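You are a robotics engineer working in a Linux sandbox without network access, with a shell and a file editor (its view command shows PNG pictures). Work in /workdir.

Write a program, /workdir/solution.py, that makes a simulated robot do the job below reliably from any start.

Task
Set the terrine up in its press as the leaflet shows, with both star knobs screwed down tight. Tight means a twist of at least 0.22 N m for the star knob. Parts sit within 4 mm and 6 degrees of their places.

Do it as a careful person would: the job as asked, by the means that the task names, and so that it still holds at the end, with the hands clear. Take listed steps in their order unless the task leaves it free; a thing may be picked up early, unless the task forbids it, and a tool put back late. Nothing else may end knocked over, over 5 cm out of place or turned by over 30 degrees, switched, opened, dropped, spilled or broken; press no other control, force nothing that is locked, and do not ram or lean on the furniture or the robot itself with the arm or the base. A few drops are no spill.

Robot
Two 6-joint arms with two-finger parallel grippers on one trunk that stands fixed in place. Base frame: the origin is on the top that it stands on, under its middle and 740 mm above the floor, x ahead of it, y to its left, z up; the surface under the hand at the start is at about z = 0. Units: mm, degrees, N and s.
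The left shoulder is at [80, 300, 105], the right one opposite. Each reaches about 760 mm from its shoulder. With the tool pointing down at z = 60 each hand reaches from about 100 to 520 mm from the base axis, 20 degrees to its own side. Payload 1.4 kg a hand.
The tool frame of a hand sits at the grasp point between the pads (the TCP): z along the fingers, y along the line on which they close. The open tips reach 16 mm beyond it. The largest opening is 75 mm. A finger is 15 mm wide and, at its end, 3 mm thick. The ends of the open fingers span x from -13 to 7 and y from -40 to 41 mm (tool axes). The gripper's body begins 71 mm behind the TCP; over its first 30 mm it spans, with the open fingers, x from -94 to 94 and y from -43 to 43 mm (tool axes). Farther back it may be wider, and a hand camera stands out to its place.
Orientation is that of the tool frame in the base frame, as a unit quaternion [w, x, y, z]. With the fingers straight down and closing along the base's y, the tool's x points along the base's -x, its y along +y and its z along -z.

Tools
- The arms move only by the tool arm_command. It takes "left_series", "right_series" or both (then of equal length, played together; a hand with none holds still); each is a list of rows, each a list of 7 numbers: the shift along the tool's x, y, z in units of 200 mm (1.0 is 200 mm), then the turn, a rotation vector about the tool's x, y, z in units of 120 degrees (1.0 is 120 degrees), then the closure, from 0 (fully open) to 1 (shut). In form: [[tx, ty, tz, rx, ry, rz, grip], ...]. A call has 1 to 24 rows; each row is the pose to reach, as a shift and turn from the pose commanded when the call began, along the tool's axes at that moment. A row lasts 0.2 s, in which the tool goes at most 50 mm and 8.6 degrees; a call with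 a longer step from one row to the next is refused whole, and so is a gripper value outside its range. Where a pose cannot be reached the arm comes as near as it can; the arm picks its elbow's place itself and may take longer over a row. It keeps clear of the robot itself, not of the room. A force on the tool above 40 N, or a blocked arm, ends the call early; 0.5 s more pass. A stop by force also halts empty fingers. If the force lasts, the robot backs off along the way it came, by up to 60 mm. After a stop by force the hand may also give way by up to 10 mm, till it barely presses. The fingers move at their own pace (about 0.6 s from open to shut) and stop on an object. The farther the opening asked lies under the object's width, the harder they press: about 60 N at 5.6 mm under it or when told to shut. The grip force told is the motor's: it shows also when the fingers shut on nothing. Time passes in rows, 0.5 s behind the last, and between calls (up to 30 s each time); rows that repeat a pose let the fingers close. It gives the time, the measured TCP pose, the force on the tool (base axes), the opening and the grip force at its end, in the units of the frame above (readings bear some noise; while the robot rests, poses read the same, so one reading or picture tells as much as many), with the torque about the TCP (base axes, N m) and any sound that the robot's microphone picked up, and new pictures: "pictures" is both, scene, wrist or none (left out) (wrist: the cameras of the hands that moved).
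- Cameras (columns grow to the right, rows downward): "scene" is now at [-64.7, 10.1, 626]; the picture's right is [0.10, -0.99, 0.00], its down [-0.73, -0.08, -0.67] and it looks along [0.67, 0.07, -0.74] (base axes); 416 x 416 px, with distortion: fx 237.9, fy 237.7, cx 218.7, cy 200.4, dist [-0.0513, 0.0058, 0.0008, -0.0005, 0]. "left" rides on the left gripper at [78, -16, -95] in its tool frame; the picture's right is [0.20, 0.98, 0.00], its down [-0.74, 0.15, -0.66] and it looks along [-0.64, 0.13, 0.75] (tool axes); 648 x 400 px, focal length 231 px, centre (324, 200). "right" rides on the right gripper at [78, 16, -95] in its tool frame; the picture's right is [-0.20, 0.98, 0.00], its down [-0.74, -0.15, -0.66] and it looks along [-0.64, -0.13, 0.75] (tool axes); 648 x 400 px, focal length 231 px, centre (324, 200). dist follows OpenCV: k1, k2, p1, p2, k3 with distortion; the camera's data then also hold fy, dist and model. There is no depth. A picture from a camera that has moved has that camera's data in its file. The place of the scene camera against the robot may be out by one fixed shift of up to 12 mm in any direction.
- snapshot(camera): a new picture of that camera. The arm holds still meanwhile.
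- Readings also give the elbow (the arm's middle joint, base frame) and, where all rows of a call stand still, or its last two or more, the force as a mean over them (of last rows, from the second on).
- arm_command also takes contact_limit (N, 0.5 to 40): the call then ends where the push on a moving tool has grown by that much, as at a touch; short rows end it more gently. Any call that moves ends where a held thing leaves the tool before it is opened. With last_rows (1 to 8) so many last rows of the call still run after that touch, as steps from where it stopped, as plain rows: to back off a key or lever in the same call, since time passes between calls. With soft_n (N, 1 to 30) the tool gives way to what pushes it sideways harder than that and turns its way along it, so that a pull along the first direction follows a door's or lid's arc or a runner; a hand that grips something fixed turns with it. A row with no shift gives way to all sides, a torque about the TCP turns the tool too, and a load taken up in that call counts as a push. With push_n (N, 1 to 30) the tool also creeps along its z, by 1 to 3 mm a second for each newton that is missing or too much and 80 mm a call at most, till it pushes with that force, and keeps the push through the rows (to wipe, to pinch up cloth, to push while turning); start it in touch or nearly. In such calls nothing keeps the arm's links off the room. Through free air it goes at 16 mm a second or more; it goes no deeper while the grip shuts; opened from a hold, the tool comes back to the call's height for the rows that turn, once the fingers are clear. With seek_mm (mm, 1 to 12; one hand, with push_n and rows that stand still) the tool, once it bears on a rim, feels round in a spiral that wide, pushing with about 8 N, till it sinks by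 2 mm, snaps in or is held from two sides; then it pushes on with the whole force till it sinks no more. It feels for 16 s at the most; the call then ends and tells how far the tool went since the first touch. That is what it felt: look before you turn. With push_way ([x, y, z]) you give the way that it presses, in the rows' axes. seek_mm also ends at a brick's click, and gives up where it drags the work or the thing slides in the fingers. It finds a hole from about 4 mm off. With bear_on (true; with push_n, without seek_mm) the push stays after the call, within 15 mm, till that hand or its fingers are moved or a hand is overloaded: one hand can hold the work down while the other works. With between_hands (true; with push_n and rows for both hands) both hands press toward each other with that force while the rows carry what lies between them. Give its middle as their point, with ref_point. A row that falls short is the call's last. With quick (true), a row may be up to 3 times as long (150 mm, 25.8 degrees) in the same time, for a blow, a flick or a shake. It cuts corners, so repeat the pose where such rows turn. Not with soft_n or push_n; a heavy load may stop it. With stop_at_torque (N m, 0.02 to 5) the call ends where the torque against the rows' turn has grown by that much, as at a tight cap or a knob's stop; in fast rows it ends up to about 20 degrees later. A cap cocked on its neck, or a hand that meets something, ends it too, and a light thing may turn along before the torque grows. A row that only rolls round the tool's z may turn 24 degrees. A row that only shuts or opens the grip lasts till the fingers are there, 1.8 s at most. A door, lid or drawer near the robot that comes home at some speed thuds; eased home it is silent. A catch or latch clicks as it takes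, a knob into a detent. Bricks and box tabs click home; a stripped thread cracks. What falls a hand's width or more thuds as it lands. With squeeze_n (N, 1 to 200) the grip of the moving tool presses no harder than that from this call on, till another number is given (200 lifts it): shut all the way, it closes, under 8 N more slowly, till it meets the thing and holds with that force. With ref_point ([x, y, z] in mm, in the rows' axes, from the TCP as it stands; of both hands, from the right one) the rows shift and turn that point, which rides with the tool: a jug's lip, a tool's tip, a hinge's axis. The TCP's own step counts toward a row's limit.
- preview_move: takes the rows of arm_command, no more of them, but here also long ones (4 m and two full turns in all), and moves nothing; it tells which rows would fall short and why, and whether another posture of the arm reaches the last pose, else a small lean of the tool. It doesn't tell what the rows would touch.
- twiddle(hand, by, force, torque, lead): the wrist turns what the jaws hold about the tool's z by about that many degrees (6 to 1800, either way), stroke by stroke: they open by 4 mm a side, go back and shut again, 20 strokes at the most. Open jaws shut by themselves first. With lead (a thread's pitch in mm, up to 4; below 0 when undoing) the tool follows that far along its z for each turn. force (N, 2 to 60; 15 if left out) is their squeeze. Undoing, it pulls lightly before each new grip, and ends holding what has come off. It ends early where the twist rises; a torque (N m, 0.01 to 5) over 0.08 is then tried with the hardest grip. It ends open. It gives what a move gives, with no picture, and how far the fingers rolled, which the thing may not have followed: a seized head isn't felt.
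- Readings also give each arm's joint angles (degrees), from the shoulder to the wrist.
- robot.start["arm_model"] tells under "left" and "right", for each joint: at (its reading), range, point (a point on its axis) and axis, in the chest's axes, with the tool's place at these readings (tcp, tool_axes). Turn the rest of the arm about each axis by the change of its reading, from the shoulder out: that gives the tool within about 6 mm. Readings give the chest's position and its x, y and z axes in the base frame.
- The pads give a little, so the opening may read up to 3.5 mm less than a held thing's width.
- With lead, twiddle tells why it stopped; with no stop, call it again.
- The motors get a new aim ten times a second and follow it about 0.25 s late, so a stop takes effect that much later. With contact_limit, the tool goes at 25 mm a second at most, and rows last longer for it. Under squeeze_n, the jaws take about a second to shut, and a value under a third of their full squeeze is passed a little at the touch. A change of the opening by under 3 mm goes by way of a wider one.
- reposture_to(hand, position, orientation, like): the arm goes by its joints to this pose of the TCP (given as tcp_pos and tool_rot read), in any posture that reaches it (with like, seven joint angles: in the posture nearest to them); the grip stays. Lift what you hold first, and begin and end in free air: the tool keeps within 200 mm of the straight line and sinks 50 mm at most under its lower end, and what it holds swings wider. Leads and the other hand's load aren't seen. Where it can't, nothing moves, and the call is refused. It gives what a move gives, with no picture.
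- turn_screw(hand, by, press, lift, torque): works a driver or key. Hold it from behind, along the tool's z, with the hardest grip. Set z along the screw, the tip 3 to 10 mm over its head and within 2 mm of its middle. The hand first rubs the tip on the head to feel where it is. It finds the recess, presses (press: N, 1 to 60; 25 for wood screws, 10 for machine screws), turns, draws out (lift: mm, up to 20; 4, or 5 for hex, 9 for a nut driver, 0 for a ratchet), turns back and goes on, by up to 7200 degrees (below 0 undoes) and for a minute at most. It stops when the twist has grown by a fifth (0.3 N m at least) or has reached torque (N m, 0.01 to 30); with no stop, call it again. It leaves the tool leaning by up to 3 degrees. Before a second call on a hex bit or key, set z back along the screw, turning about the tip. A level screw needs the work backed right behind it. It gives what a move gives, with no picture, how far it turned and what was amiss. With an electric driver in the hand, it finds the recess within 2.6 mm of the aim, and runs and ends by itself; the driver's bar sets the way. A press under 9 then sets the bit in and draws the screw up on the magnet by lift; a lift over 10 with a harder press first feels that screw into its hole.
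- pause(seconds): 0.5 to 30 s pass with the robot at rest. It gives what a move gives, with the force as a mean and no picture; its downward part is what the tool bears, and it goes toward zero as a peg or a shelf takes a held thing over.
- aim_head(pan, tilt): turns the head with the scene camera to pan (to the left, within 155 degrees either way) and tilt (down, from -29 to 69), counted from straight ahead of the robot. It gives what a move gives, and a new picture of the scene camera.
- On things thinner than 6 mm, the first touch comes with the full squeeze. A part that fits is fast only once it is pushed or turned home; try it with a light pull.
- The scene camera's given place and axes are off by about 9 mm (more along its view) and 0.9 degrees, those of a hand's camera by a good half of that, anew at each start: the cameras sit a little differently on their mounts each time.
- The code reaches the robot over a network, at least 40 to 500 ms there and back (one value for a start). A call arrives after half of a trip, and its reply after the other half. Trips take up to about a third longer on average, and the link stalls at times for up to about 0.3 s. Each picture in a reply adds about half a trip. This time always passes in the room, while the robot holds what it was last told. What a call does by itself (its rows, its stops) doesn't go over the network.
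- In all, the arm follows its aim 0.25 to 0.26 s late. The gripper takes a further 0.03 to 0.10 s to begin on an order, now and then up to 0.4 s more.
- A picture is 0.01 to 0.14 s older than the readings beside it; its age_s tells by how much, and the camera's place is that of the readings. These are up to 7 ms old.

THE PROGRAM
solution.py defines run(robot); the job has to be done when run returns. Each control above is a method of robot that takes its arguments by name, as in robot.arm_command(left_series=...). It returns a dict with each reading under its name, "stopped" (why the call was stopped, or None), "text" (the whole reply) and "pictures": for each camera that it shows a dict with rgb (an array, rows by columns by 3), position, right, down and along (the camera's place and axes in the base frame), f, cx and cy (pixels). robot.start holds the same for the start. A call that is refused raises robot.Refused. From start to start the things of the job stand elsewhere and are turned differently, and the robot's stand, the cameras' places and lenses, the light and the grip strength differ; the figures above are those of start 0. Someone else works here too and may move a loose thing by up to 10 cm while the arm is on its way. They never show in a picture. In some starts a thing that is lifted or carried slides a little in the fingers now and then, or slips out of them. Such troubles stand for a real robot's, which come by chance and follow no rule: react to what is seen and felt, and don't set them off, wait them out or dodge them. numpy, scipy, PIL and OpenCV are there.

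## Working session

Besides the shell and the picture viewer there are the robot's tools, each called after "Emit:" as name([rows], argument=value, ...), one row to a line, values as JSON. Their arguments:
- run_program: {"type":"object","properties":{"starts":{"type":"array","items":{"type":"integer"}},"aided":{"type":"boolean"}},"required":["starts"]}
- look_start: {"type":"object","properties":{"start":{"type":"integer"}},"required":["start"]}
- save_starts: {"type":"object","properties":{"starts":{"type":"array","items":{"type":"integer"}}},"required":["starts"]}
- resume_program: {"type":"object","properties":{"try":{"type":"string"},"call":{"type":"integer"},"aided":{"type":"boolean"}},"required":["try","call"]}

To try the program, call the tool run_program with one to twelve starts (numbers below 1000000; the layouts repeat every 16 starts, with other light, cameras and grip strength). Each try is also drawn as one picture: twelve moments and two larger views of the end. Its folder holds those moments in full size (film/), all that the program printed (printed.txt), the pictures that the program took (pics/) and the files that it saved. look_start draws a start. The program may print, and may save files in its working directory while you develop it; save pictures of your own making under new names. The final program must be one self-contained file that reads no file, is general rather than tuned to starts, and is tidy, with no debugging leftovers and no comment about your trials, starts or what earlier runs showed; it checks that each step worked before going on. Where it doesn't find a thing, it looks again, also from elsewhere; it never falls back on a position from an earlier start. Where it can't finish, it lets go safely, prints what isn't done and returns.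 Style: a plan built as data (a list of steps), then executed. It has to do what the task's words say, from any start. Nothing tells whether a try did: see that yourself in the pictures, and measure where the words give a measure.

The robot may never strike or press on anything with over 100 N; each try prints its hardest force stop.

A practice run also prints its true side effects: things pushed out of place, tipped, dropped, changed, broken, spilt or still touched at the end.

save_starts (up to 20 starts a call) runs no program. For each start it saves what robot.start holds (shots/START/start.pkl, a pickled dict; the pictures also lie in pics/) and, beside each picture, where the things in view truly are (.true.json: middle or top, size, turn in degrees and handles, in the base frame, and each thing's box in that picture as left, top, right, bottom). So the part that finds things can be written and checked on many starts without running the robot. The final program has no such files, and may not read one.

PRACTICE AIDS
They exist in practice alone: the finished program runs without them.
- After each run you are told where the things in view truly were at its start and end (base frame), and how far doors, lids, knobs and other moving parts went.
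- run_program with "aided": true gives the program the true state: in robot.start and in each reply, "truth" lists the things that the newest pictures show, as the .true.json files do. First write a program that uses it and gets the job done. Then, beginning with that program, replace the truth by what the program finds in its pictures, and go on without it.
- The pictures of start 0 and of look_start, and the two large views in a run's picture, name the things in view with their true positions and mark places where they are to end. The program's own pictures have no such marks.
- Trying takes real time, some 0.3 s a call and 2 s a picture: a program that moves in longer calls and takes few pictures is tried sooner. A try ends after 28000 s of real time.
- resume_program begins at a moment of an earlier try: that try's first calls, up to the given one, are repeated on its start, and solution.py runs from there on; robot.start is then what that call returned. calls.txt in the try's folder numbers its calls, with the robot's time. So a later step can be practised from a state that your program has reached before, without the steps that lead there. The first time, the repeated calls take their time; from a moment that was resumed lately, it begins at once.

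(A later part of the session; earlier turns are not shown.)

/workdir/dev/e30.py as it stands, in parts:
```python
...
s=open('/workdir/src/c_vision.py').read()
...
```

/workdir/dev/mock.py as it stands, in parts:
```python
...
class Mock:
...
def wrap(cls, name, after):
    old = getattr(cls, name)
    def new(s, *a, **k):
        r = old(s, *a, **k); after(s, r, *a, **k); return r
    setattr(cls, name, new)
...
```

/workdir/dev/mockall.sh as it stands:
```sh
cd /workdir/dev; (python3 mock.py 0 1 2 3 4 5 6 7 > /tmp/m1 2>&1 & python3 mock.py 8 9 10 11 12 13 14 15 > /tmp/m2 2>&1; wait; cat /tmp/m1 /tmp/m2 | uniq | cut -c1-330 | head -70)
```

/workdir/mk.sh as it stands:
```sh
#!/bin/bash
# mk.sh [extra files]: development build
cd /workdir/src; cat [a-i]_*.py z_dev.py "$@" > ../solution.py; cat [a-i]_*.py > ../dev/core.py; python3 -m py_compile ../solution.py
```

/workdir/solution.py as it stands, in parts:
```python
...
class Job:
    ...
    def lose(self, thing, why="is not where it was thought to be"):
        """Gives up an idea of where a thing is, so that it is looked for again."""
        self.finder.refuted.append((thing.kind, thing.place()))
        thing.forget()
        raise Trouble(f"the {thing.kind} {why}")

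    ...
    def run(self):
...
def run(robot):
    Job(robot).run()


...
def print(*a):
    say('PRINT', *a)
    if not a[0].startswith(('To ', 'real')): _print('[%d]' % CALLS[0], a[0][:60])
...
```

```bash
cd /workdir; for r in 112 121 116; do echo == $r; awk '/SWEEP/{p=1} /TRUE after/{p=0} p' runs/029_start$r/say.txt | grep -vE "ADOPT" | cut -c1-130 | sed 's/      mv //' | head -40; done; grep "obs.*press" runs/029_start121/say.txt | cut -c1-170 | tail -12
```

```text
== 112
[106] SWEEP 1.0
[107] stress.sweep.call [-51.4 280.2 277.9] F [2.1, 1.4, 1.8] w 70.8
[109] stress.sweep.grip [-51.8 280.  277.9] F [-0.9, 0.5, -1.0] w 0.0
[110] stress.sweep.travel [-21.1  49.4  55.4] F [0.5, 0.5, 2.0] w 0.0
[111]    obs left press OK s0.72 l1188 [-2.8 -0.2  0.5 -1.2  0.3  0.1] wide s0.72 alone s0.88 [-0.   0.2 -0.   0.   0.   0.2] at [
[112] sweep.settle.glide [-21.4  48.8  44.1] F [1.1, -0.2, 1.8] w 0.0
[113] stress.sweep.glide [-21.8  48.9  40.6] F [-1.4, 0.8, 0.0] w 0.0
[114] stress.sweep.glide [-21.4  48.7  37.3] F [-0.3, 0.6, 0.6] w 0.0
[115] stress.sweep.glide [-21.4  48.5  31.3] F [1.0, -0.3, 1.3] w 0.0
[116] stress.sweep.glide [-21.7  49.   28.4] F [1.6, -0.6, 0.7] w 0.0
[117] stress.sweep.glide [-21.1  48.8  24.7] F [-0.4, 0.8, 2.1] w 0.0
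[118] stress.sweep.glide [-21.   48.2  21.6] F [0.4, -0.3, 1.2] w 0.0
[119] stress.sweep.glide [-21.6  48.3  16.2] F [-0.2, -1.0, 0.9] w 0.0
[120] stress.sweep.glide [-21.3  49.4  11.7] F [-1.0, 0.2, 0.9] w 0.0
[121] stress.sweep.glide [-22.5  58.5  12.3] F [4.1, -1.5, 0.2] w 0.0
[122] stress.sweep.glide [-21.1  68.7   7.6] F [2.5, -2.5, 0.7] w 0.0
[123] stress.sweep.glide [-22.3 125.8   3.6] F [3.0, -0.9, -0.4] w 0.0
[124] stress.sweep.glide [-21.9 118.7  56.3] F [1.4, -0.5, -2.1] w 0.0
[125] stress.sweep.grip [-22.  117.9  56.7] F [1.5, -0.2, -1.1] w 37.9
[125] SWEPT
[125] SWEEP -1.0
[127] sweep.call.park [-583.7  481.5  170.3] F [-0.8, 1.4, 2.4] w 37.9
[128] stress.sweep.call [ -21.7 -318.6  282.2] F [1.2, -0.4, 1.7] w 50.4
[130] stress.sweep.grip [ -22.6 -317.6  283.2] F [-0.6, 0.5, -1.2] w 0.0
[131] stress.sweep.travel [-21.9 -49.   53.4] F [-2.2, -1.6, 0.1] w 0.0
[132]    obs right press OK s0.64 l1306 [-2.1  2.8  0.7  1.6  0.6  0.8] wide s0.64 alone s0.76 [ 0.6  0.4  0.5  0.   0.3 -0.6] at 
[133] sweep.settle.glide [-21.9 -47.8  44.2] F [0.1, -1.2, 1.7] w 0.0
[134] stress.sweep.glide [-20.9 -49.2  39.6] F [0.4, -0.3, 1.5] w 0.0
[135] stress.sweep.glide [-22.3 -48.7  35.8] F [0.6, 0.4, 1.4] w 0.0
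[136] stress.sweep.glide [-20.3 -49.2  32.9] F [-0.8, -0.2, 1.7] w 0.0
[137] stress.sweep.glide [-21.8 -48.5  28.8] F [0.3, 0.1, 1.3] w 0.0
[138] stress.sweep.glide [-21.4 -50.1  24.8] F [-0.9, -0.3, 1.6] w 0.0
[139] stress.sweep.glide [-23.1 -48.7  20.3] F [-0.6, -0.9, 0.6] w 0.0
[140] stress.sweep.glide [-21.4 -49.8  14.7] F [-1.6, -1.0, 0.5] w 0.0
[141] stress.sweep.glide [-21.6 -47.2  14.1] F [3.1, 1.1, -0.2] w 0.0
[142] stress.sweep.glide [-22.3 -56.9  15.7] F [2.9, 1.1, 0.7] w 0.0
[143] stress.sweep.glide [-21.6 -61.9  11.5] F [0.9, 1.2, 3.9] w 0.0
[144] stress.sweep.glide [ -22.4 -123.4    5.8] F [1.8, 1.6, -0.5] w 0.0
[145] stress.sweep.glide [ -21.9 -118.6   55.4] F [0.4, -0.9, -1.5] w 0.0
[146] stress.sweep.grip [ -21.5 -118.6   57.1] F [1.9, 0.4, -1.3] w 37.9
== 121
[85] SWEEP 1.0
[86] stress.sweep.call [-184.8   33.9  267. ] F [0.6, 0.9, -0.7] w 49.6
[88] stress.sweep.grip [-184.3   30.9  268. ] F [0.7, 1.3, 1.7] w 0.0
[89] stress.sweep.travel [27.5 46.4 57.2] F [-0.1, 0.0, 1.8] w 0.0
[90]    obs left press OK s0.65 l1455 [-0.1 -1.9  0.2 -1.3  0.1 -0.4] wide s0.64 alone s0.79 [-0.4  0.3 -0.2  0.2  0.1 -0.1] at [3
[91] sweep.settle.glide [28.2 48.7 47.4] F [-1.1, 1.0, 0.7] w 0.0
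[92] stress.sweep.glide [28.6 48.  41.6] F [3.0, -1.9, 0.1] w 0.0
[93] stress.sweep.glide [27.6 48.1 37.9] F [2.1, -0.3, 2.6] w 0.0
[94] stress.sweep.glide [28.5 47.6 33.6] F [-1.0, 0.5, 0.8] w 0.0
[95] stress.sweep.glide [27.6 49.3 31.4] F [1.5, -1.4, 1.4] w 0.0
[96] stress.sweep.glide [28.6 47.8 25.8] F [0.4, 0.4, 0.6] w 0.0
[97] stress.sweep.glide [27.5 48.3 22.9] F [-0.3, 0.6, 0.9] w 0.0
[98] stress.sweep.glide [29.3 47.9 17.6] F [0.7, 1.3, 2.1] w 0.0
[99] stress.sweep.glide [27.3 48.2 14.8] F [0.1, -0.7, 2.3] w 0.0
[100] stress.sweep.glide [27.8 57.8 15.6] F [-3.6, 1.2, 0.0] w 0.0
[101] stress.sweep.glide [29.1 70.3  6.4] F [-3.9, 1.0, 0.3] w 0.0
[102] stress.sweep.glide [ 30.1 101.    9.7] F [-5.6, 1.5, -0.4] w 0.0
[103] stress.sweep.glide [28.4 94.3 56.2] F [-0.6, 0.5, -2.2] w 0.0
[104] stress.sweep.grip [28.6 94.1 56.4] F [0.8, -0.2, -1.7] w 38.1
[104] SWEPT
[104] SWEEP -1.0
[105] stress.sweep.grip [28.4 93.7 59.7] F [-0.6, 0.8, -1.2] w 0.0
[106] stress.sweep.travel [-22.1 -49.1  54.2] F [1.0, -0.7, 0.9] w 0.0
[107]    obs left press OK s0.65 l1486 [ 0.3 -0.1  0.6  0.7 -0.4 -0.2] wide s0.65 alone s0.79 [-1.8 -0.3 -0.3 -0.1  0.4  0.2] at [
[108] sweep.settle.glide [-21.1 -48.7  44.1] F [-0.3, 0.4, 0.7] w 0.0
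[109] stress.sweep.glide [-22.2 -48.9  40.5] F [-0.5, 0.5, 2.6] w 0.0
[110] stress.sweep.glide [-22.7 -48.6  36. ] F [-0.9, -0.5, 1.7] w 0.0
[111] stress.sweep.glide [-21.5 -48.8  32.9] F [-0.2, -0.2, 2.2] w 0.0
[112] stress.sweep.glide [-22.1 -48.1  28.4] F [-1.1, 0.6, 2.0] w 0.0
[113] stress.sweep.glide [-21.5 -48.6  24.1] F [-1.5, 3.9, 0.9] w 0.0
[114] stress.sweep.glide [-21.5 -48.2  20.5] F [0.1, 0.0, 1.5] w 0.0
[115] stress.sweep.glide [-20.8 -48.   17.3] F [0.1, -0.5, 1.3] w 0.0
[116] stress.sweep.glide [-21.6 -47.6  13.2] F [-0.9, 1.4, 2.6] w 0.0
[117] stress.sweep.glide [-22.  -59.6  13. ] F [1.6, -2.5, 0.2] w 0.0
[118] stress.sweep.glide [-21.2 -65.    9.8] F [2.7, -1.7, 2.0] w 0.0
[119] stress.sweep.glide [ -20.3 -115.6   11.8] F [2.8, -2.9, 4.1] w 0.0
[120] stress.sweep.glide [ -20.7 -118.4   55.6] F [-0.8, 0.6, -1.1] w 0.0
[121] stress.sweep.grip [ -20.4 -118.7   55.9] F [0.5, -1.8, -1.4] w 38.1
[121] SWEPT
[127]    obs head press OK s0.68 l705 [ 0.   0.2 -0.2  0.3  0.1  0.1] alone s0.76 [-0.  -0.1  0.   0.  -0.   0. ] at [314.9 119.1 
== 116
[130] SWEEP 1.0
[131] stress.sweep.call [-230.1   50.5  277.8] F [1.3, -1.6, 1.1] w 49.6
[133] stress.sweep.grip [-229.4   51.2  278.2] F [1.4, 0.8, 2.1] w 0.0
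[134] stress.sweep.travel [-24.5  50.5  51.2] F [-0.7, -2.7, -0.1] w 0.0
[135]    obs right press OK s0.66 l1468 [ 0.6  0.1 -3.  -0.4  0.7 -0.2] wide s0.66 alone s0.69 [0.2 0.2 0.1 0.1 0.3 0.1] at [403.8
[136] sweep.settle.glide [-21.8  49.   43.4] F [1.1, -0.3, 0.9] w 0.0
[137] stress.sweep.glide [-21.2  47.9  39.6] F [-0.5, -1.1, 1.4] w 0.0
[138] stress.sweep.glide [-21.5  48.8  36.1] F [-1.0, -0.3, 1.1] w 0.0
[139] stress.sweep.glide [-21.6  49.2  32.8] F [0.3, -0.4, 2.1] w 0.0
[140] stress.sweep.glide [-21.6  49.1  27.9] F [0.2, -0.2, 1.7] w 0.0
[141] stress.sweep.glide [-21.8  49.1  24. ] F [1.2, 0.0, 1.3] w 0.0
[142] stress.sweep.glide [-21.8  48.9  21. ] F [0.2, -0.9, 1.7] w 0.0
[143] stress.sweep.glide [-21.7  49.3  16. ] F [0.0, -0.7, 0.6] w 0.0
[144] stress.sweep.glide [-21.9  47.7  14. ] F [-0.2, 1.8, 2.8] w 0.0
[145] stress.sweep.glide [-21.8  57.3  14.4] F [2.7, 2.6, 0.3] w 0.0
[146] stress.sweep.glide [-20.2  59.7  13.3] F [2.9, -0.5, 3.3] w 0.0
[147] stress.sweep.glide [-19.8 116.6  12.7] F [3.0, 1.4, 1.8] w 0.0
[148] stress.sweep.glide [-21.5 119.2  55.2] F [-0.9, 0.4, -1.0] w 0.0
[149] stress.sweep.grip [-21.2 118.8  56.1] F [-0.3, 1.3, -0.5] w 38.0
[149] SWEPT
[149] SWEEP -1.0
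[150] stress.sweep.grip [-21.2 119.   57.4] F [-1.3, -1.5, -1.2] w 0.0
[152] stress.sweep.travel [-29.3 -48.   52.3] F [-0.6, 0.3, 1.0] w 0.0
[153]    obs right press OK s0.74 l1324 [ 3.   2.2  3.9  0.8 -0.6 -0.2] wide s0.75 alone s0.62 [ 0.   0.1  0.  -0.  -0.   0. ] at 
[154] sweep.settle.glide [-28.8 -47.8  44.3] F [2.4, 0.7, -0.4] w 0.0
[155] stress.sweep.glide [-30.1 -48.4  39.2] F [3.5, 0.9, 1.2] w 0.0
[156] stress.sweep.glide [-28.2 -46.7  35.7] F [-3.3, -0.3, 0.6] w 0.0
[157] stress.sweep.glide [-29.2 -48.2  31.3] F [0.5, 0.3, 1.6] w 0.0
[158] stress.sweep.glide [-28.5 -45.9  25. ] F [-3.5, -0.6, -0.2] w 0.0
[159] stress.sweep.glide [-29.7 -47.9  23.8] F [0.3, 0.3, -0.8] w 0.0
[160] stress.sweep.glide [-28.2 -46.1  19.6] F [0.7, -0.2, -0.2] w 0.0
[161] stress.sweep.glide [-29.1 -49.5  15.4] F [-0.5, 0.3, 1.9] w 0.0
[162] stress.sweep.glide [-27.2 -49.   14.7] F [3.1, -0.1, 3.6] w 0.0
[163] stress.sweep.glide [-29.  -52.9  14.9] F [-5.5, -1.0, 0.9] w 0.0
[164] stress.sweep.glide [-26.1 -68.3   9.7] F [-5.4, -1.0, 1.0] w 0.0
[165] stress.sweep.glide [-28.3 -79.1   4.5] F [-4.3, -0.7, 1.1] w 0.0
[166] stress.sweep.glide [-27.6 -74.6  55.8] F [2.7, -0.3, -0.9] w 0.0
[167] stress.sweep.grip [-27.8 -73.3  57. ] F [-1.0, -0.8, -1.2] w 38.0
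[167] SWEPT
[173]    obs head press OK s0.64 l450 [ 0.4  1.9 -1.5 -0.9  0.3  0.1] alone s0.60 [ 0.   0.1  0.  -0.  -0.  -0. ] at [402.8 -69.6 
[90]    obs left press OK s0.65 l1455 [-0.1 -1.9  0.2 -1.3  0.1 -0.4] wide s0.64 alone s0.79 [-0.4  0.3 -0.2  0.2  0.1 -0.1] at [314.8 119.   66.8] err [ 1.8  2.  -0.2] y
[107]    obs left press OK s0.65 l1486 [ 0.3 -0.1  0.6  0.7 -0.4 -0.2] wide s0.65 alone s0.79 [-1.8 -0.3 -0.3 -0.1  0.4  0.2] at [314.7 119.   66.8] err [ 1.7  2.  -0.2] 
[127]    obs head press OK s0.68 l705 [ 0.   0.2 -0.2  0.3  0.1  0.1] alone s0.76 [-0.  -0.1  0.   0.  -0.   0. ] at [314.9 119.1  66.8] err [ 1.9  2.1 -0.2] yaw 0.2 tilt
[127]    obs head press OK s0.65 l712 [ 0.4  0.2 -0.1  0.3 -0.1  0.1] alone s0.73 [-0.  -0.1 -0.   0.  -0.   0. ] at [314.9 119.1  66.8] err [ 1.9  2.1 -0.2] yaw 0.3 tilt
[127]    obs head press OK s0.68 l824 [ 0.2  0.3 -0.1  0.3  0.2  0. ] alone s0.77 [-0.  -0.1  0.1  0.   0.  -0. ] at [314.9 119.   66.8] err [ 1.9  2.  -0.2] yaw 0.3 tilt
[157]    obs left press OK s0.74 l887 [ 1.7 -0.9  2.8 -0.1  0.   0.1] wide s0.74 alone s0.78 [-0.6  0.5  0.  -0.   0.2  0. ] at [315.1 119.2  66.8] err [ 2.1  2.2 -0.2] y
[159]    obs left press OK s0.72 l913 [ 1.1 -0.9  1.6 -0.1  0.1  0.1] wide s0.74 alone s0.77 [-0.5  0.4  0.  -0.   0.2  0. ] at [315.1 119.1  66.9] err [ 2.1  2.1 -0.1] y
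[175]    obs head press OK s0.53 l704 [ 0.2 -1.7 -1.6  1.1 -0.6  0.4] alone s0.55 [-0.  0. -0.  0. -0.  0.] at [314.9 119.1  66.8] err [ 7.9  2.1 -0.2] yaw -2.6 tilt 0
[175]    obs head press OK s0.54 l712 [ 0.4 -1.5 -1.6  0.9 -0.7  0.4] alone s0.51 [ 0.  0. -0. -0. -0.  0.] at [314.7 119.   66.8] err [ 7.7  2.  -0.2] yaw -2.5 tilt 0
[175]    obs head press OK s0.54 l823 [ 0.2 -1.6 -1.5  1.2 -0.4  0.5] alone s0.52 [ 0.1  0.  -0.1  0.  -0.   0. ] at [314.5 119.   66.8] err [ 7.5  2.  -0.2] yaw -2.5 til
[191]    obs left press OK s0.52 l843 [-0.5 -4.3 -0.9 -1.1 -0.2  2.5] wide s0.72 [ 0.1 -5.6  3.  -0.1  0.   3.7] alone s0.73 [-0.6  0.6 -0.1 -0.2  0.2 -0.1] at [309.7 119
[194]    obs left press OK s0.75 l821 [ 2.3 -3.4  0.8 -0.2  0.2 -0.1] wide s0.76 alone s0.75 [-0.3  0.2 -0.2 -0.   0.1  0. ] at [308.3 118.5  66.9] err [ 1.3  1.5 -0.1] y
```

```bash
cd /workdir; awk -F'[][]' '$2>=160 && $2<=206' runs/029_start121/say.txt | grep -E "knob|PRINT" | sed 's/np.float64//g; s/array//g' | cut -c1-210 | head -44
```

```text
[160]       mv knob_only.settle.glide [ 0.4 -0.5  8.9 -0.1 -0.3  0.1] F [2.9, -0.4, 1.3] w 40.7
[161]       mv knob_only.bites_logged.glide [ 0.2 -0.3  3.1  0.3 -0.   0. ] F [1.4, -0.4, 1.5] w 40.7
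[163]       mv knob_only.bites_logged.wiggle [-1.4 -0.5  1.3  0.   0.3  0. ] F [-2.4, 0.7, -2.2] w 40.7
[164]       mv carry_out.knob_only.bites_logged [ -2.7   1.3   2.6  -0.2   1.  -89.6] F [-1.8, 0.7, 2.7] w 40.7
[165]       mv knob_only.bites_logged.glide [ -0.8   0.6   6.2  -0.5   0.1 -89.8] F [-1.6, -1.1, -3.1] w 40.7
[166]       mv knob_only.bites_logged.glide [ -0.8  -0.8  13.1  -0.1   0.1 -89.9] F [3.1, -0.3, 2.6] w 40.7
[167]       mv knob_only.bites_logged.glide [  1.   -0.1  14.   -0.1  -0.2 -90.3] F [-2.6, 0.6, -2.8] w 40.7
[168] PRINT To fasten the knob: the left arm stopped: stopped in row 17 (left hand): the held thing left the tool; the commanded pose is now the measured one.
[175] ADOPT knob 1.27 (([405.9, 291.8,   0. ]), 9, 0) 1.67[406 292   0] 1.66[ 263 -141    0] 1.66[ 262 -141    0] 1.66[ 262 -140    0] 1.65[402 303   0]
[175]    obs head knob OK s0.40 l50 [-0.7  2.1 -0.  -0.  -0.  -0.2] at [404.9 293.7  11.9] err [ 108.9   59.7 -129.1] yaw -4.2 tilt 0
[175]    obs head knob OK s0.71 l46 [ 0.4 -0.7  0.   0.  -0.   0.1] at [405.4 293.1  11.9] err [ 109.4   59.1 -129.1] yaw -4.1 tilt 0
[175]    obs head knob FAIL s0.14 l67 [-0.4  0.1 -0.  -0.  -0.   0.2] at [405.4 293.1  11.9] err [ 109.4   59.1 -129.1] yaw -4.1 tilt 0
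[175] ADOPT knob 1.27 (([ 262.8, -140.5,    0. ]), -158, 0) 1.66[ 263 -141    0] 1.66[ 262 -141    0] 1.66[ 262 -140    0] 1.50[ 262 -141    0] 1.49[ 263 -141    0]
[175]    obs head knob OK s0.84 l69 [ 0.2 -0.1 -0.  -0.  -0.   0.1] at [ 262.5 -140.5   11.8] err [ 4.5 -0.5 -0.2] yaw 0.0 tilt 0
[175]    obs head knob OK s0.84 l81 [-0.2  0.1 -0.  -0.  -0.   0.2] at [ 262.7 -140.5   11.8] err [ 4.7 -0.5 -0.2] yaw 0.2 tilt 0
[175]    obs head knob OK s0.84 l67 [ 0.1  0.  -0.  -0.  -0.   0.1] at [ 262.7 -140.6   11.8] err [ 4.7 -0.6 -0.2] yaw 0.3 tilt 0
[175] CHOOSE knob 16.44 ('left', (2, 0, 7, 90), ([  8.5, -16.6,  53.5])) 0.1s
[175] CHOOSE knob 15.71 ('left', (2, 0, 7, 90), ([-14.1, -14.1, -89.2])) 0.1s
[179]    obs left knob OK s0.75 l265 [ 1.6  0.4 -0.7 -0.  -0.1  0.5] wide s0.76 at [ 262.6 -140.7   11.8] err [ 4.6 -0.7 -0.2] yaw 0.9 tilt 0
[181]    obs left knob OK s0.74 l300 [-0.2  0.3 -0.3  0.  -0.  -0.2] wide s0.75 at [ 262.7 -140.8   11.8] err [ 4.7 -0.8 -0.2] yaw 0.7 tilt 0
[188]    obs left knob* OK s0.68 l239 [ 1.6  2.2  1.1  0.3 -0.6 -0.3] wide s0.70 wide s0.70 wide s0.70 at [ 262.5 -142.7   37.3] err [ 7.5 -1.7  0.3] yaw 0.4 tilt 0
[191]    obs left knob* OK s0.54 l236 [ 0.3 -0.1  0.3 -0.   0.1 -0.1] wide s0.56 wide s0.56 at [310.7 234.4 161.1] err [ 5.7  7.4 -3.9] yaw 0.4 tilt 0
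[192]       mv knob_only.settle.glide [ 2.9  8.3 19.9  3.  -1.1 -0.1] F [2.3, -0.8, 6.1] w 40.7
[193]       mv knob_only.settle.glide [ 3.   7.5 19.6  2.9 -0.9  0. ] F [0.8, 0.2, 9.5] w 40.7
[194]    obs left knob* OK s0.56 l232 [-0.  -0.1  0.1 -0.   0.2  0. ] wide s0.57 wide s0.58 at [304.2 236.2 161.1] err [ 4.2  6.2 -4.9] yaw -0.6 tilt 3
[195]       mv knob_only.settle.glide [ 1.7  9.7 19.4  3.  -1.   0.3] F [2.3, 0.3, 9.7] w 40.7
[196]       mv knob_only.settle.glide [ 2.2  9.2 19.   3.8 -1.   0. ] F [-0.3, 2.5, 16.0] w 40.7
[197]       mv knob_only.settle.glide [ 1.8  8.  16.   2.7 -0.6  0.2] F [-0.2, 1.5, 18.8] w 40.7
[198]       mv knob_only.settle.glide [ 0.2  6.3 14.4  2.1 -0.5  0.2] F [-0.9, 0.7, 22.2] w 40.7
[199]       mv knob_only.settle.glide [ 1.   5.5 13.8  1.8 -0.4  0. ] F [-0.3, 1.5, 25.7] w 40.7
[200]       mv knob_only.bites_logged.glide [ 2.3  9.2 19.8  4.1 -1.2  0.1] F [-1.4, 0.9, 15.1] w 40.7
[202]       mv knob_only.bites_logged.wiggle [ 1.3 10.  19.8  4.3 -1.2  0. ] F [-2.9, 0.9, 12.2] w 40.7
[203]       mv carry_out.knob_only.bites_logged [  4.3  -0.5  18.4   3.5  -0.1 -89.1] F [-3.9, -1.2, 14.8] w 40.7
[204]       mv knob_only.bites_logged.glide [ -0.4  -0.   22.7  -0.3   0.2 -90.2] F [-1.3, 1.3, -1.9] w 40.7
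[205]       mv knob_only.bites_logged.glide [ -0.6   0.   26.8  -0.4  -0.2 -89.9] F [-1.4, 0.4, -2.5] w 40.7
[206]       mv knob_only.bites_logged.glide [  0.2  -1.4  29.6  -0.2  -0.2 -90.1] F [0.9, 0.5, -0.6] w 40.7
```

```bash
cd /workdir; cat src/h_survey.py
```

```text
# ---------------------------------------------------------------- finding things

FLAT = np.array([6, 6, 0.1, 0.1, 0.1, 4])
LEANING = np.array([8, 8, 7, 7, 7, 4])  # a part that has fallen may lie on the edge of something,
PROPPED = np.array([10, 10, 4, 5, 5, 13])  # or with one end high up on it,
STREWN = np.array([20, 15, 5, 6, 5, 10])  # or anywhere about its seat on the press
# How a thing shows from above: its tint, its half sizes and the heights between which it is that wide;
# how far off a patch may put it, how many such patches are tried, its pose when it rests like that,
# what such a find starts behind by, and what it loses each time that a close look does not bear it out.
# The first look of a kind is the usual one; the others are only tried after trouble with such a part.
Look = namedtuple("Look", "tint a b heights error count rest handicap penalty", defaults=(FLAT, 5, np.eye(4), 0, 0.12))


def propped(half_length, angle):
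    """The pose of a part of which one end is raised."""
    return shift(z=half_length * abs(np.sin(np.radians(angle)))) @ turn(Y, angle)


def flat_or_leaning(tint, a, b, high):
    rests = [(LEANING, 5, shift(z=10))] + [(PROPPED, 3, propped(a, angle)) for angle in (-20, 20)]
    return [Look(tint, a, b, (0, high))] + [
        Look(tint, a, b, rest[2, 3] + (0, high), error, count, rest, 0.08) for error, count, rest in rests]


LOOKS = {
    "leaflet": [Look(LIGHT, 215, 20, (0,), np.array([15, 15, 3, 0.6, 0.6, 4]), 16)],
    "press": [Look(LIGHT, 135, 58, (0, 10))],
    "tray": flat_or_leaning(LIGHT, 95, 42, 20),
    "mould": flat_or_leaning(ORANGE, 80, 28, 60),
    "plate": flat_or_leaning(LIGHT, 75, 23, 9),
    "bar": flat_or_leaning(LIGHT, 133, 14, 12),
    "block": [Look(BLUE, 12, 12, (0, 40), penalty=0.3)] + [
        Look(BLUE, 20, 12, (4, 20), FLAT * (1, 1, 1, 1, 1, 4), 3, shift(-20 * s, 0, 12.2) @ turn(Y, 90 * s), 0.45)
        for s in ENDS],
    "knob": [Look(DARK, 19, 19, (11, 24), FLAT * (1, 1, 1, 1, 1, 6))],
}
# How a knob may come to rest when it is dropped: its tilt, its direction and how far these may be out.
KNOB_RESTS = ([(tilt, 0, error) for tilt in (0, 180) for error in (FLAT, LEANING)]
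              + [(tilt, yaw, np.array([7, 7, 2, 2, 2, 20])) for tilt in (49, 90) for yaw in range(0, 360, 45)])
Hunch = namedtuple("Hunch", "kind pose error carrier")
Find = namedtuple("Find", "merit pose error carrier eye picture")
SURE, LIKELY = 1.27, 1.1  # merits of a find: how well it fills its stencil plus the share of its edges seen
ASKEW = np.array([0, 0, 3, 3, 3, 0])  # how a part may sit on the press
HUNCH = 0.65  # stands in for the stencil where a thing is looked for at a given place


def stencil(look, yaw):
    """Weights that add up a footprint and take off what lies along its four sides."""
    margin = 9 + look.a / 10
    marks = CELL * np.arange(-(half := int((np.hypot(look.a, look.b) + margin) / CELL) + 1), half + 1)
    spots = abs(np.stack(np.meshgrid(marks, marks, indexing="ij"), -1) @ turn(Z, yaw)[:2, :2]) - (look.a, look.b)
    within, beyond = ramp(spots, 0, -CELL), ramp(spots, 1, 1 + CELL) * ramp(spots, margin + CELL, margin)
    inside, ends, sides = within.prod(-1), beyond[..., 0] * within[..., 1], within[..., 0] * beyond[..., 1]
    return inside / inside.sum() - ends / ends.sum() / 2 - sides / sides.sum() / 2


def from_above(picture, camera, image, height):
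    """An image of the picture's size, redrawn on the map at some height; what is not in view is nan."""
    points = put(inv(camera), MAP + (0, 0, height))
    pixels = picture.project(points)
    return np.where(picture.shows(pixels) & (points[..., 2] > 30), pick(image.astype(np.float32), pixels), np.nan)


def patches(picture, camera, look):
    """How well, and where on the table, patches have the tint and outline of a thing; y points off the camera."""
    tinted = likeness(picture.image, look.tint)
    solid = np.nan_to_num(np.min([from_above(picture, camera, tinted, z) for z in look.heights], 0), nan=0.4)
    yaws = np.arange(0, 180, 5 if look.a > 50 else 15) if look.a > look.b else [0]
    scores = np.array([cv2.filter2D(solid, -1, stencil(look, yaw)) for yaw in yaws])
    best = scores.max(0) + RANDOM.uniform(0, 1e-4, solid.shape)
    peaks = np.argwhere((best == ndimage.maximum_filter(best, 9)) & (best > 0.3))
    found = []
    for i, j in sorted(peaks, key=lambda cell: -best[tuple(cell)])[:look.count]:
        spot = shift(*MAP[i, j]) @ turn(Z, yaws[scores[:, i, j].argmax()])
        found.append((best[i, j], spot @ turn(Z, 180 * (put(inv(spot), camera[None, :3, 3])[0, 1] > 0))))
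    return found


def in_full_view(picture, shape, seen):
    """Whether a picture shows most of a shape, and from above."""
    return inv(seen)[2, 3] > 50 and picture.shows(picture.project(put(seen, shape.corners))).mean() > 0.7


class Finder:
    """Looks for things in views, which are pairs of a camera and its picture."""

    def __init__(self, belief, room):
        self.belief, self.room, self.hunches, self.refuted, self.troubled = belief, room, [], [], set()
        self.leaflets = [Thing(belief, "leaflet") for _ in range(3)]

    @property
    def missing(self):
        return [thing for thing in self.room.things if not thing.found]

    def others(self, thing):
        return [other for other in self.room.things if other.known and other is not thing]

    def taken(self, thing, pose):
        """Whether a pose would put a thing into the middle of another; on the press only its twin counts."""
        middle = put(pose, np.array([(*thing.shape.prisms[0, :2], max(6, thing.shape.height / 5))]))
        return any(other.shape.distance(put(inv(other.place()), middle))[0] < 4
                   for other in self.others(thing) if pose[2, 3] < 8 or other.kind == thing.kind)

    def doubts(self, thing, pose):
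        """How often a close look has not shown such a thing there, standing or lying like that."""
        return sum(kind == thing.kind and norm(other[:3, 3] - pose[:3, 3]) < 25 and tilt_of(inv(other) @ pose) < 45
                   for kind, other in self.refuted)

    def search(self, thing, views):
        """Fits a thing's edges to every patch that looks like it, and to every hunch."""
        looks = LOOKS[thing.kind] if thing.kind in self.troubled else LOOKS[thing.kind][:1]
        for eye, picture in views:
            camera = eye.camera(picture)
            others = [(other.shape, inv(camera) @ other.place()) for other in self.others(thing)]
            guesses = [(score - look.handicap, spot @ look.rest, look.error, None)
                       for look in looks for score, spot in patches(picture, camera, look)]
            guesses += [(HUNCH, *hunch[1:]) for hunch in self.hunches if hunch.kind == thing.kind]
            for score, pose, error, carrier in guesses:
                within_reach = np.hypot(pose[0, 3] - 60, abs(pose[1, 3]) - 300) < 700
                if (within_reach or not thing.part) and not self.taken(thing, pose):
                    fit = Sighting(picture, thing.shape, inv(camera) @ pose, scatter(pose, error), others).fit()
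                    if fit and fit.length > 20:
                        pose = pose @ twist(fit.offset)
                        merit = score + fit.support - looks[0].penalty * self.doubts(thing, pose)
                        if not carrier or in_full_view(picture, thing.shape, inv(camera) @ pose):
                            yield Find(merit, pose, error, carrier, eye, picture)

    def adopt(self, thing, finds, least):
        """Takes the best find as a thing's pose, if it has that much merit, and tells whether it has."""
        finds = [find for find in finds if find.merit > least and not self.taken(thing, find.pose)]
        if finds:
            _, pose, error, carrier, eye, picture = max(finds, key=lambda find: find.merit)
            if thing.kind == "press" and pose[:3, 0] @ thing.pose[:3, 0] < 0:
                pose = pose @ turn(Z, 180)
            if carrier:
                self.belief.assume(thing, inv(carrier.place()) @ pose, 4 * ON_TABLE + ASKEW, carrier)
            else:
                self.belief.assume(thing, pose, np.maximum(error, (50, 50, 0.1, 0.1, 0.1, 30)))
                forecast = Forecast(self.belief, lambda change: inv(eye.camera(picture, change)) @ thing.place(change))
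                forecast.learn(np.zeros(6), np.linalg.inv(thing.scatter((3, 3, 99, 99, 99, 3))))
        return bool(finds)

    def measure(self, thing, views):
        return [self.belief.observe(eye, picture, thing, self.others(thing)) for eye, picture in views]

    def find_leaflets(self, views):
        """Adds the leaflets that stand about to the obstacles, once."""
        finds = list(self.search(self.leaflets[0], views)) if self.leaflets else []
        while self.leaflets:
            leaflet = self.leaflets.pop()
            if self.adopt(leaflet, finds, SURE):
                self.room.things.append(leaflet)

    def suspect(self, kind, seat, entry, press):
        """Starts the hunches afresh: a part may be in its seat or stuck above it, and a broad one may lie across it."""
        look = LOOKS[kind][0]
        self.hunches = [Hunch(kind, shift(z=height) @ seat, look.error + ASKEW, press) for height in (0, entry)]
        if kind in self.troubled and look.b > 20:
            self.hunches += [Hunch(kind, seat @ propped(look.a, angle), STREWN, press) for angle in range(-30, 31, 10)]

    def review(self, views):
        """Checks the press, and keeps only a hunch of each loose part, since someone may have moved it."""
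        for thing in self.room.things:
            if thing.kind == "press" and thing.found:
                seen = self.measure(thing, views)
                if False in seen and True not in seen:
                    thing.forget()
            elif thing.part and thing.found and not thing.carrier:
                error = LOOKS[thing.kind][0].error + ASKEW * (tilt_of(thing.place()) > 1)
                self.hunches.append(Hunch(thing.kind, thing.place(), error, None))
                thing.forget()

    def scan(self, views, least):
        for thing in self.missing:
            if self.adopt(thing, self.search(thing, views), least):
                self.measure(thing, views)

    def foreign(self, picture, camera):
        """The map of what is neither bare table nor a known thing, in one picture."""
        red, green, blue = np.moveaxis(np.log(cv2.GaussianBlur(picture.image, (0, 0), 0.8) + 0.03), -1, 0)
        bare = (abs(red - green) < 0.1) & (blue - green > -0.25) & (blue - red < 0.13) & (green > -1.1)
        picture = copy(picture)
        picture.covered = picture.covered.copy()
        solids = [(thing.shape, thing.place()) for thing in self.room.things if thing.known]
        for shape, pose in solids + [(POLE, np.eye(4))] + [(ARM_FOOT, shift(60, 300 * s)) for s in ENDS]:
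            for corners in shape.corners.reshape(-1, 8, 3):
                picture.cover(put(inv(camera) @ pose, corners), 5)
        return from_above(picture, camera, ~bare, 0)

    def map_clutter(self, views):
        maps = [self.foreign(picture, eye.camera(picture)) for eye, picture in views]
        taken = np.nan_to_num(np.fmin.reduce(maps)) > 0.5
        taken = ndimage.binary_closing(ndimage.binary_opening(taken, iterations=2), iterations=3)
        self.room.note_clutter(ndimage.binary_fill_holes(taken))
```

```bash
cd /workdir; cat dev/att.py | head -20; for r in 025 026 027 028; do ./py dev/att.py $r | tr '\n' ';' | cut -c1-600; echo; done; for r in 108 123 126 129; do echo == $r; cut -c1-140 runs/028_start$r/printed.txt; done
```

```text
import glob,sys,numpy as np
for b in sys.argv[1:]:
    out=[]
    for f in sorted(glob.glob(f'/workdir/runs/{b}_start*/calls.txt')):
        L=[l.split() for l in open(f)];t=np.array([float(l[1]) for l in L]);d=np.diff(t,prepend=0);c=[l[3] for l in L]
        s=''
        for i in range(len(d)-9):
            if 5.1<d[i]<5.9 and 0.9<d[i+1]<1.6 and 3.9<d[i+2]<4.6 and 1.6<d[i+3]<2.7 and all(x=='arm_command' for x in c[i:i+6]):
                j=c.index('snapshot',i);ok=2.2<d[j-1]<2.9 and j-i<=9 and max(d[i+4:j-1])<2.2
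                s+=('B' if j-i==7 else 'b') if ok else '.'
        out.append(f.split('start')[1].split('/')[0]+':'+s)
    print(b,' '.join(out))
025 192:BB 193:BB 194:.BB 195:.B 196:B 197:BB 198:BB 199:.BB 201:BB 203:BB 205:BB 207:B;

026 100:BB 101:BB 102:BB 103:..B 104:B 105:BB 106:BB 107:BB 96:B 97:B. 98:B.B 99:BB;

027 108:BB 109:BB 110:BB 111: 112:B 113:..BB 114:BB 115:BB 116:BB 117:B 118:BB 119:BB;

028 108:B....BB 111:BB 120: 121:BB 122:BB 123:....bBB 124:BB 125: 126:....b..Bb 127:bB 128:B 129:....Bb;

== 108
To fasten the knob: the knob does not go in.
The terrine is in its press and both knobs are tight.
== 123
To fasten the knob: the knob does not go in.
The terrine is in its press and both knobs are tight.
== 126
To fasten the knob: the knob does not go in.
The terrine is in its press and both knobs are tight.
== 129
The terrine is in its press and both knobs are tight.
```

```bash
cd /workdir; for r in 126 129; do echo == $r; awk '/CHOOSE knob/{p=1} p' runs/029_start$r/say.txt | grep -E "obs|ASIDE|bites" | sed 's/np.float64//g; s/array//g; s/wide s[0-9.]* //g' | cut -c1-200 | tail -22; done
```

```text
== 126
[180]    obs right knob OK s0.71 l258 [-3.3  2.8  0.2  0.1  0.1 -0.5] at [ 437.9 -309.4   11.8] err [ 0.9 -8.4 -0.2] yaw -0.7 tilt 0
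[182]    obs right knob OK s0.71 l301 [-0.8  1.  -0.7  0.  -0.1 -0. ] at [ 438.5 -309.8   11.8] err [ 1.5 -8.8 -0.2] yaw -0.7 tilt 0
[187]    obs right knob* OK s0.63 l237 [-1.5 -2.   1.8 -0.6 -0.5  0.2] at [ 439.1 -308.5   36.3] err [ 3.1 -9.5  1.3] yaw -0.8 tilt 1
[190]    obs right press OK s0.59 l1795 [-1.8 -1.1 -2.3 -0.8 -0.4 -0.3] alone s0.75 [-0.1 -0.3 -0.3 -0.1 -0.   0.1] at [316.3  97.5  66.8] err [ 3.3 -5.5 -0.2] yaw -1.6 tilt 0
[190]    obs right knob* OK s0.69 l239 [ 0.1 -0.3  0.1  0.2 -0.4 -0.1] at [200.1 103.7 157.2] err [ 1.1  0.7 -0.8] yaw -0.9 tilt 0
[192]    obs right press OK s0.59 l1796 [-0.4  0.6  0.5 -0.5 -0.4 -0.3] alone s0.78 [-0.3  0.2  0.2  0.1  0.   0.1] at [316.3  97.6  66.8] err [ 3.3 -5.4 -0.2] yaw -1.6 tilt 0
[192]    obs right knob* OK s0.68 l239 [ 0.1 -0.1  0.1  0.1 -0.2 -0. ] at [198.2 105.8 149.6] err [ 2.2  0.8 -0.4] yaw -0.4 tilt 1
[198]       mv insert.bites.glide [-0.2  0.2  2.8 -0.1 -0.2  0.1] F [1.2, 4.6, 4.0] w 40.7
[200]       mv insert.bites.wiggle [-1.1  0.1  1.5 -0.  -0.1  0.1] F [-0.7, -2.6, 2.4] w 40.7
[201]       mv insert.insert.bites [ -0.6   2.4   1.4   0.6   0.3 -89.8] F [0.3, -4.2, 1.7] w 40.7
[202]       mv insert.bites.glide [  1.   -0.8   5.7   0.   -0.1 -90.3] F [-1.6, -4.3, -4.2] w 40.7
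[203]       mv insert.bites.glide [ -1.3  -0.2   9.5  -0.1  -0.2 -90. ] F [-1.2, -5.3, -2.5] w 40.7
[204]    ASIDE [-1.6 -0.5  0.   0.   0.   0. ]
[206]    obs right press OK s0.62 l1716 [ 0.5 -1.6 -2.1 -0.8 -0.2 -0.5] alone s0.76 [-0.1 -0.1 -0.2 -0.1  0.1  0.1] at [316.3  97.5  66.8] err [ 3.3 -5.5 -0.2] yaw -1.6 tilt 0
[206]    obs right knob* OK s0.63 l239 [ 0.3  0.   0.1  0.1 -0.2 -0.1] at [195.2 106.7 154.2] err [ 2.2 -0.3  0.2] yaw -1.1 tilt 1
[212]       mv insert.bites.glide [-1.2 -0.2  3.3  0.7 -0.2  0.2] F [1.4, 3.7, 3.1] w 40.7
[214]       mv insert.bites.wiggle [-3.  -0.4  2.3  0.4 -0.1  0.2] F [-0.9, -3.7, 2.2] w 40.7
[215]       mv insert.insert.bites [  1.7   1.7  -2.3   1.   -0.4 -89.6] F [-0.3, -2.3, 0.5] w 41.0
[216]       mv insert.bites.glide [  1.9   2.1  -1.6   0.8  -0.5 -90. ] F [-0.1, -3.7, -3.6] w 40.7
== 129
[234]    obs right knob OK s0.75 l243 [-1.2  1.5 -0.1  0.   0.1 -3.3] at [ 288.8 -572.9   11.8] err [ 3.8 -6.9 -0.2] yaw 0.1 tilt 0
[236]    obs right knob OK s0.74 l288 [ 0.3  1.  -0.5 -0.  -0.1 -0.3] at [ 288.8 -573.4   11.8] err [ 3.8 -7.4 -0.2] yaw -0.1 tilt 0
[243]    obs right knob* OK s0.68 l226 [-1.5  0.3 -0.1 -0.1  0.3  0.2] at [ 291.9 -572.3   34.8] err [ 4.9 -9.3 -0.2] yaw 0.5 tilt 0
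[246]    obs right press OK s0.67 l1286 [-0.9 -1.6  1.4 -0.1 -0.2 -0.2] alone s0.74 [-0.1  0.5  0.1  0.1  0.  -0. ] at [ 465.2 -223.    66.8] err [ 6.2 -3.  -0.2] yaw -0.2 tilt 0
[246]    obs right knob* OK s0.75 l226 [-0.  -0.3  0.2 -0.1 -0.1 -0.1] at [ 425.7 -114.9  155.5] err [ 9.7  1.1 -3.5] yaw 0.8 tilt 1
[249]    obs right press OK s0.65 l1193 [-0.9 -0.3  0.9  0.1 -0.2  0.1] alone s0.67 [-0.1  0.1  0.   0.  -0.   0. ] at [ 465.2 -223.    66.8] err [ 6.2 -3.  -0.2] yaw -0.2 tilt 0
[249]    obs right knob* OK s0.75 l230 [ 0.1 -0.2  0.1  0.  -0.1 -0.1] at [ 426.8 -111.1  156.1] err [ 9.8  0.9 -2.9] yaw 0.4 tilt 2
[255]       mv insert.bites.glide [ 0.7 -0.8  1.9 -0.3 -0.3  0. ] F [3.6, 1.3, 2.6] w 40.8
[257]       mv insert.bites.wiggle [-0.4 -2.   1.  -0.1  0.1  0. ] F [-4.3, -2.6, -1.5] w 40.8
[258]       mv insert.insert.bites [ -2.4  -3.2   1.3  -0.6  -0.1 -89.9] F [-3.9, -3.4, -0.7] w 40.8
[259]       mv insert.bites.glide [  1.4  -0.9   7.4  -0.1  -0.5 -90.2] F [-1.4, -0.5, -0.9] w 40.8
[260]       mv insert.bites.glide [ -1.   -1.6   9.5  -0.3  -0.3 -89.6] F [-2.1, -0.6, -2.4] w 40.8
[261]    ASIDE [-0.2  1.4  0.   0.   0.   0. ]
[263]    obs right press OK s0.64 l1267 [ 0.7 -1.9  0.9 -0.1 -0.2 -0.4] alone s0.72 [ 0.   0.5 -0.   0.   0.  -0. ] at [ 465.2 -223.    66.8] err [ 6.2 -3.  -0.2] yaw -0.2 tilt 0
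[263]    obs right knob* OK s0.75 l231 [ 0.1 -0.2  0.1 -0.  -0.1 -0.1] at [ 426.1 -110.8  151. ] err [ 9.1  0.2 -3. ] yaw -0.0 tilt 1
[264]       mv insert.bites.glide [-0.7  0.9  1.7  0.2  0.1 -0. ] F [3.3, 2.4, 2.1] w 40.8
[266]       mv insert.bites.wiggle [-3.2  2.3 -3.2 -0.   0.3  0.3] F [-3.6, -0.5, -2.9] w 40.8
[267]       mv insert.insert.bites [  1.8   1.7  -3.3  -0.   -0.5 -90.1] F [-1.7, -4.1, -1.2] w 40.8
[268]       mv insert.bites.glide [  1.3   1.8  -2.4  -0.3  -0.5 -90.5] F [-0.3, -2.7, -4.4] w 40.8
[269]       mv insert.bites.glide [  1.5   1.7  -2.   -0.3  -0.6 -90.4] F [-1.1, -2.6, -9.1] w 40.8
```

```bash
cd /workdir; ./mk.sh; cat > dev/mt2.py <<'EOF'
from mock import *
n=[0];_take=Job.take
def take(s,th,c):
    if th.kind=='bar' and n[0]<2: n[0]+=1; s.lose(th)
    return _take(s,th,c)
Job.take=take
wrap(Job,'sweep',lambda s,r,*a: print('SWEEP',end=' | '))
wrap(Planner,'raking',lambda s,r,*a: print('rake',r[0] and r[0].name,r[2],end=' '))
for i in map(int,sys.argv[1:]):
    n[0]=0;r=Mock(i);j=r.job=Job(r);j.i=i;t=time.time()
    try: j.run()
    except Exception: print(traceback.format_exc()[-900:])
    print('== start',i,'calls',r.calls,'cpu %.0f'%(time.time()-t),flush=True)
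EOF
cd dev; (../py mt2.py 13 1 > /tmp/a 2>&1 & ../py mt2.py 7 4 > /tmp/b 2>&1; wait); cut -c1-260 /tmp/a /tmp/b; cd ..; bash dev/mockall.sh > /dev/null; cat /tmp/m1 /tmp/m2 | grep -c "both knobs are tight"; cat src/[a-i]_*.py > solution.py; awk 'length>120{print FILENAME": "FNR}' solution.py; ./py dev/smoke.py | tail -3 | cut -c1-200; python3 -m pyflakes solution.py 2>&1 | head; diff old/solution_028.py solution.py | grep -c '^[<>]'
```

```text
tray r 14/12 | relay 28 mould l 18/36 | mould r 12/0 | plate r 12/12 | block r 11/18 | block r 12/12 | To place the bar: the bar is not where it was thought to be.
To place the bar: the bar is not where it was thought to be.
rake right 125 SWEEP | rake right 125 SWEEP | bar r 21/6 | knob r 15/18 | turn r 8/18 | knob r 13/18 | turn r 6/18 | The terrine is in its press and both knobs are tight.
== start 13 calls 224 cpu 13
tray r 15/0 | relay 21 mould l 12/30 | mould r 12/0 | plate r 29/30 | block r 12/18 | block r 13/12 | To place the bar: the bar is not where it was thought to be.
To place the bar: the bar is not where it was thought to be.
rake None 80 SWEEP | rake right 125 SWEEP | bar r 26/18 | knob r 14/18 | turn r 8/18 | knob r 17/24 | turn r 11/24 | The terrine is in its press and both knobs are tight.
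== start 1 calls 212 cpu 12
tray l 15/12 | mould l 32/18 | plate r 26/30 | block r 13/18 | block r 19/30 | To place the bar: the bar is not where it was thought to be.
To place the bar: the bar is not where it was thought to be.
rake right 125 SWEEP | rake None 80 SWEEP | bar l 38/36 | knob r 20/24 | turn r 11/24 | knob l 20/24 | turn l 9/18 | The terrine is in its press and both knobs are tight.
== start 7 calls 207 cpu 9
tray l 18/12 | relay 57 mould l 42/25 | mould r 13/0 | plate r 18/24 | block r 12/18 | block r 12/12 | To place the bar: the bar is not where it was thought to be.
To place the bar: the bar is not where it was thought to be.
rake right 100 SWEEP | rake right 125 SWEEP | bar r 22/18 | knob r 25/36 | turn l 15/18 | knob r 16/18 | turn r 7/18 | The terrine is in its press and both knobs are tight.
== start 4 calls 237 cpu 13
16
To place the tray: the press is not where it was thought to be.
To place the tray: the press is not where it was thought to be.
Not done: place the tray, place the mould, place the plate, place the block, place the block, place the bar, fasten the knob, fasten the knob.
python3.13: No module named pyflakes
43
```

```bash
cd /workdir; cat src/[a-i]_*.py | cmp - solution.py && echo tidy; cp solution.py old/solution_030.py; cp -r src old/src_030; grep -nE "say\(|pickle|open\(|truth|start [0-9]" solution.py | head; head -24 solution.py
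```

```text
tidy
"""Sets a terrine up in its press: tray, mould, plate, two blocks, bar and two star knobs.

The head camera finds the parts.  The hand cameras measure them against models of their edges, and a
Kalman filter turns these measurements into the places of the parts and the errors of the arms.
Lengths are in mm, angles in degrees, and poses are 4 x 4 matrices in the base frame.
"""
from collections import namedtuple
from contextlib import suppress
from copy import copy, deepcopy
from itertools import product

import cv2
import numpy as np
from scipy import ndimage
from scipy.spatial.transform import Rotation


class Trouble(Exception):
    """An action did not work out; the step may try again."""


MISHAPS = (Trouble, ValueError)  # the latter where a fit or a plan breaks down numerically
```

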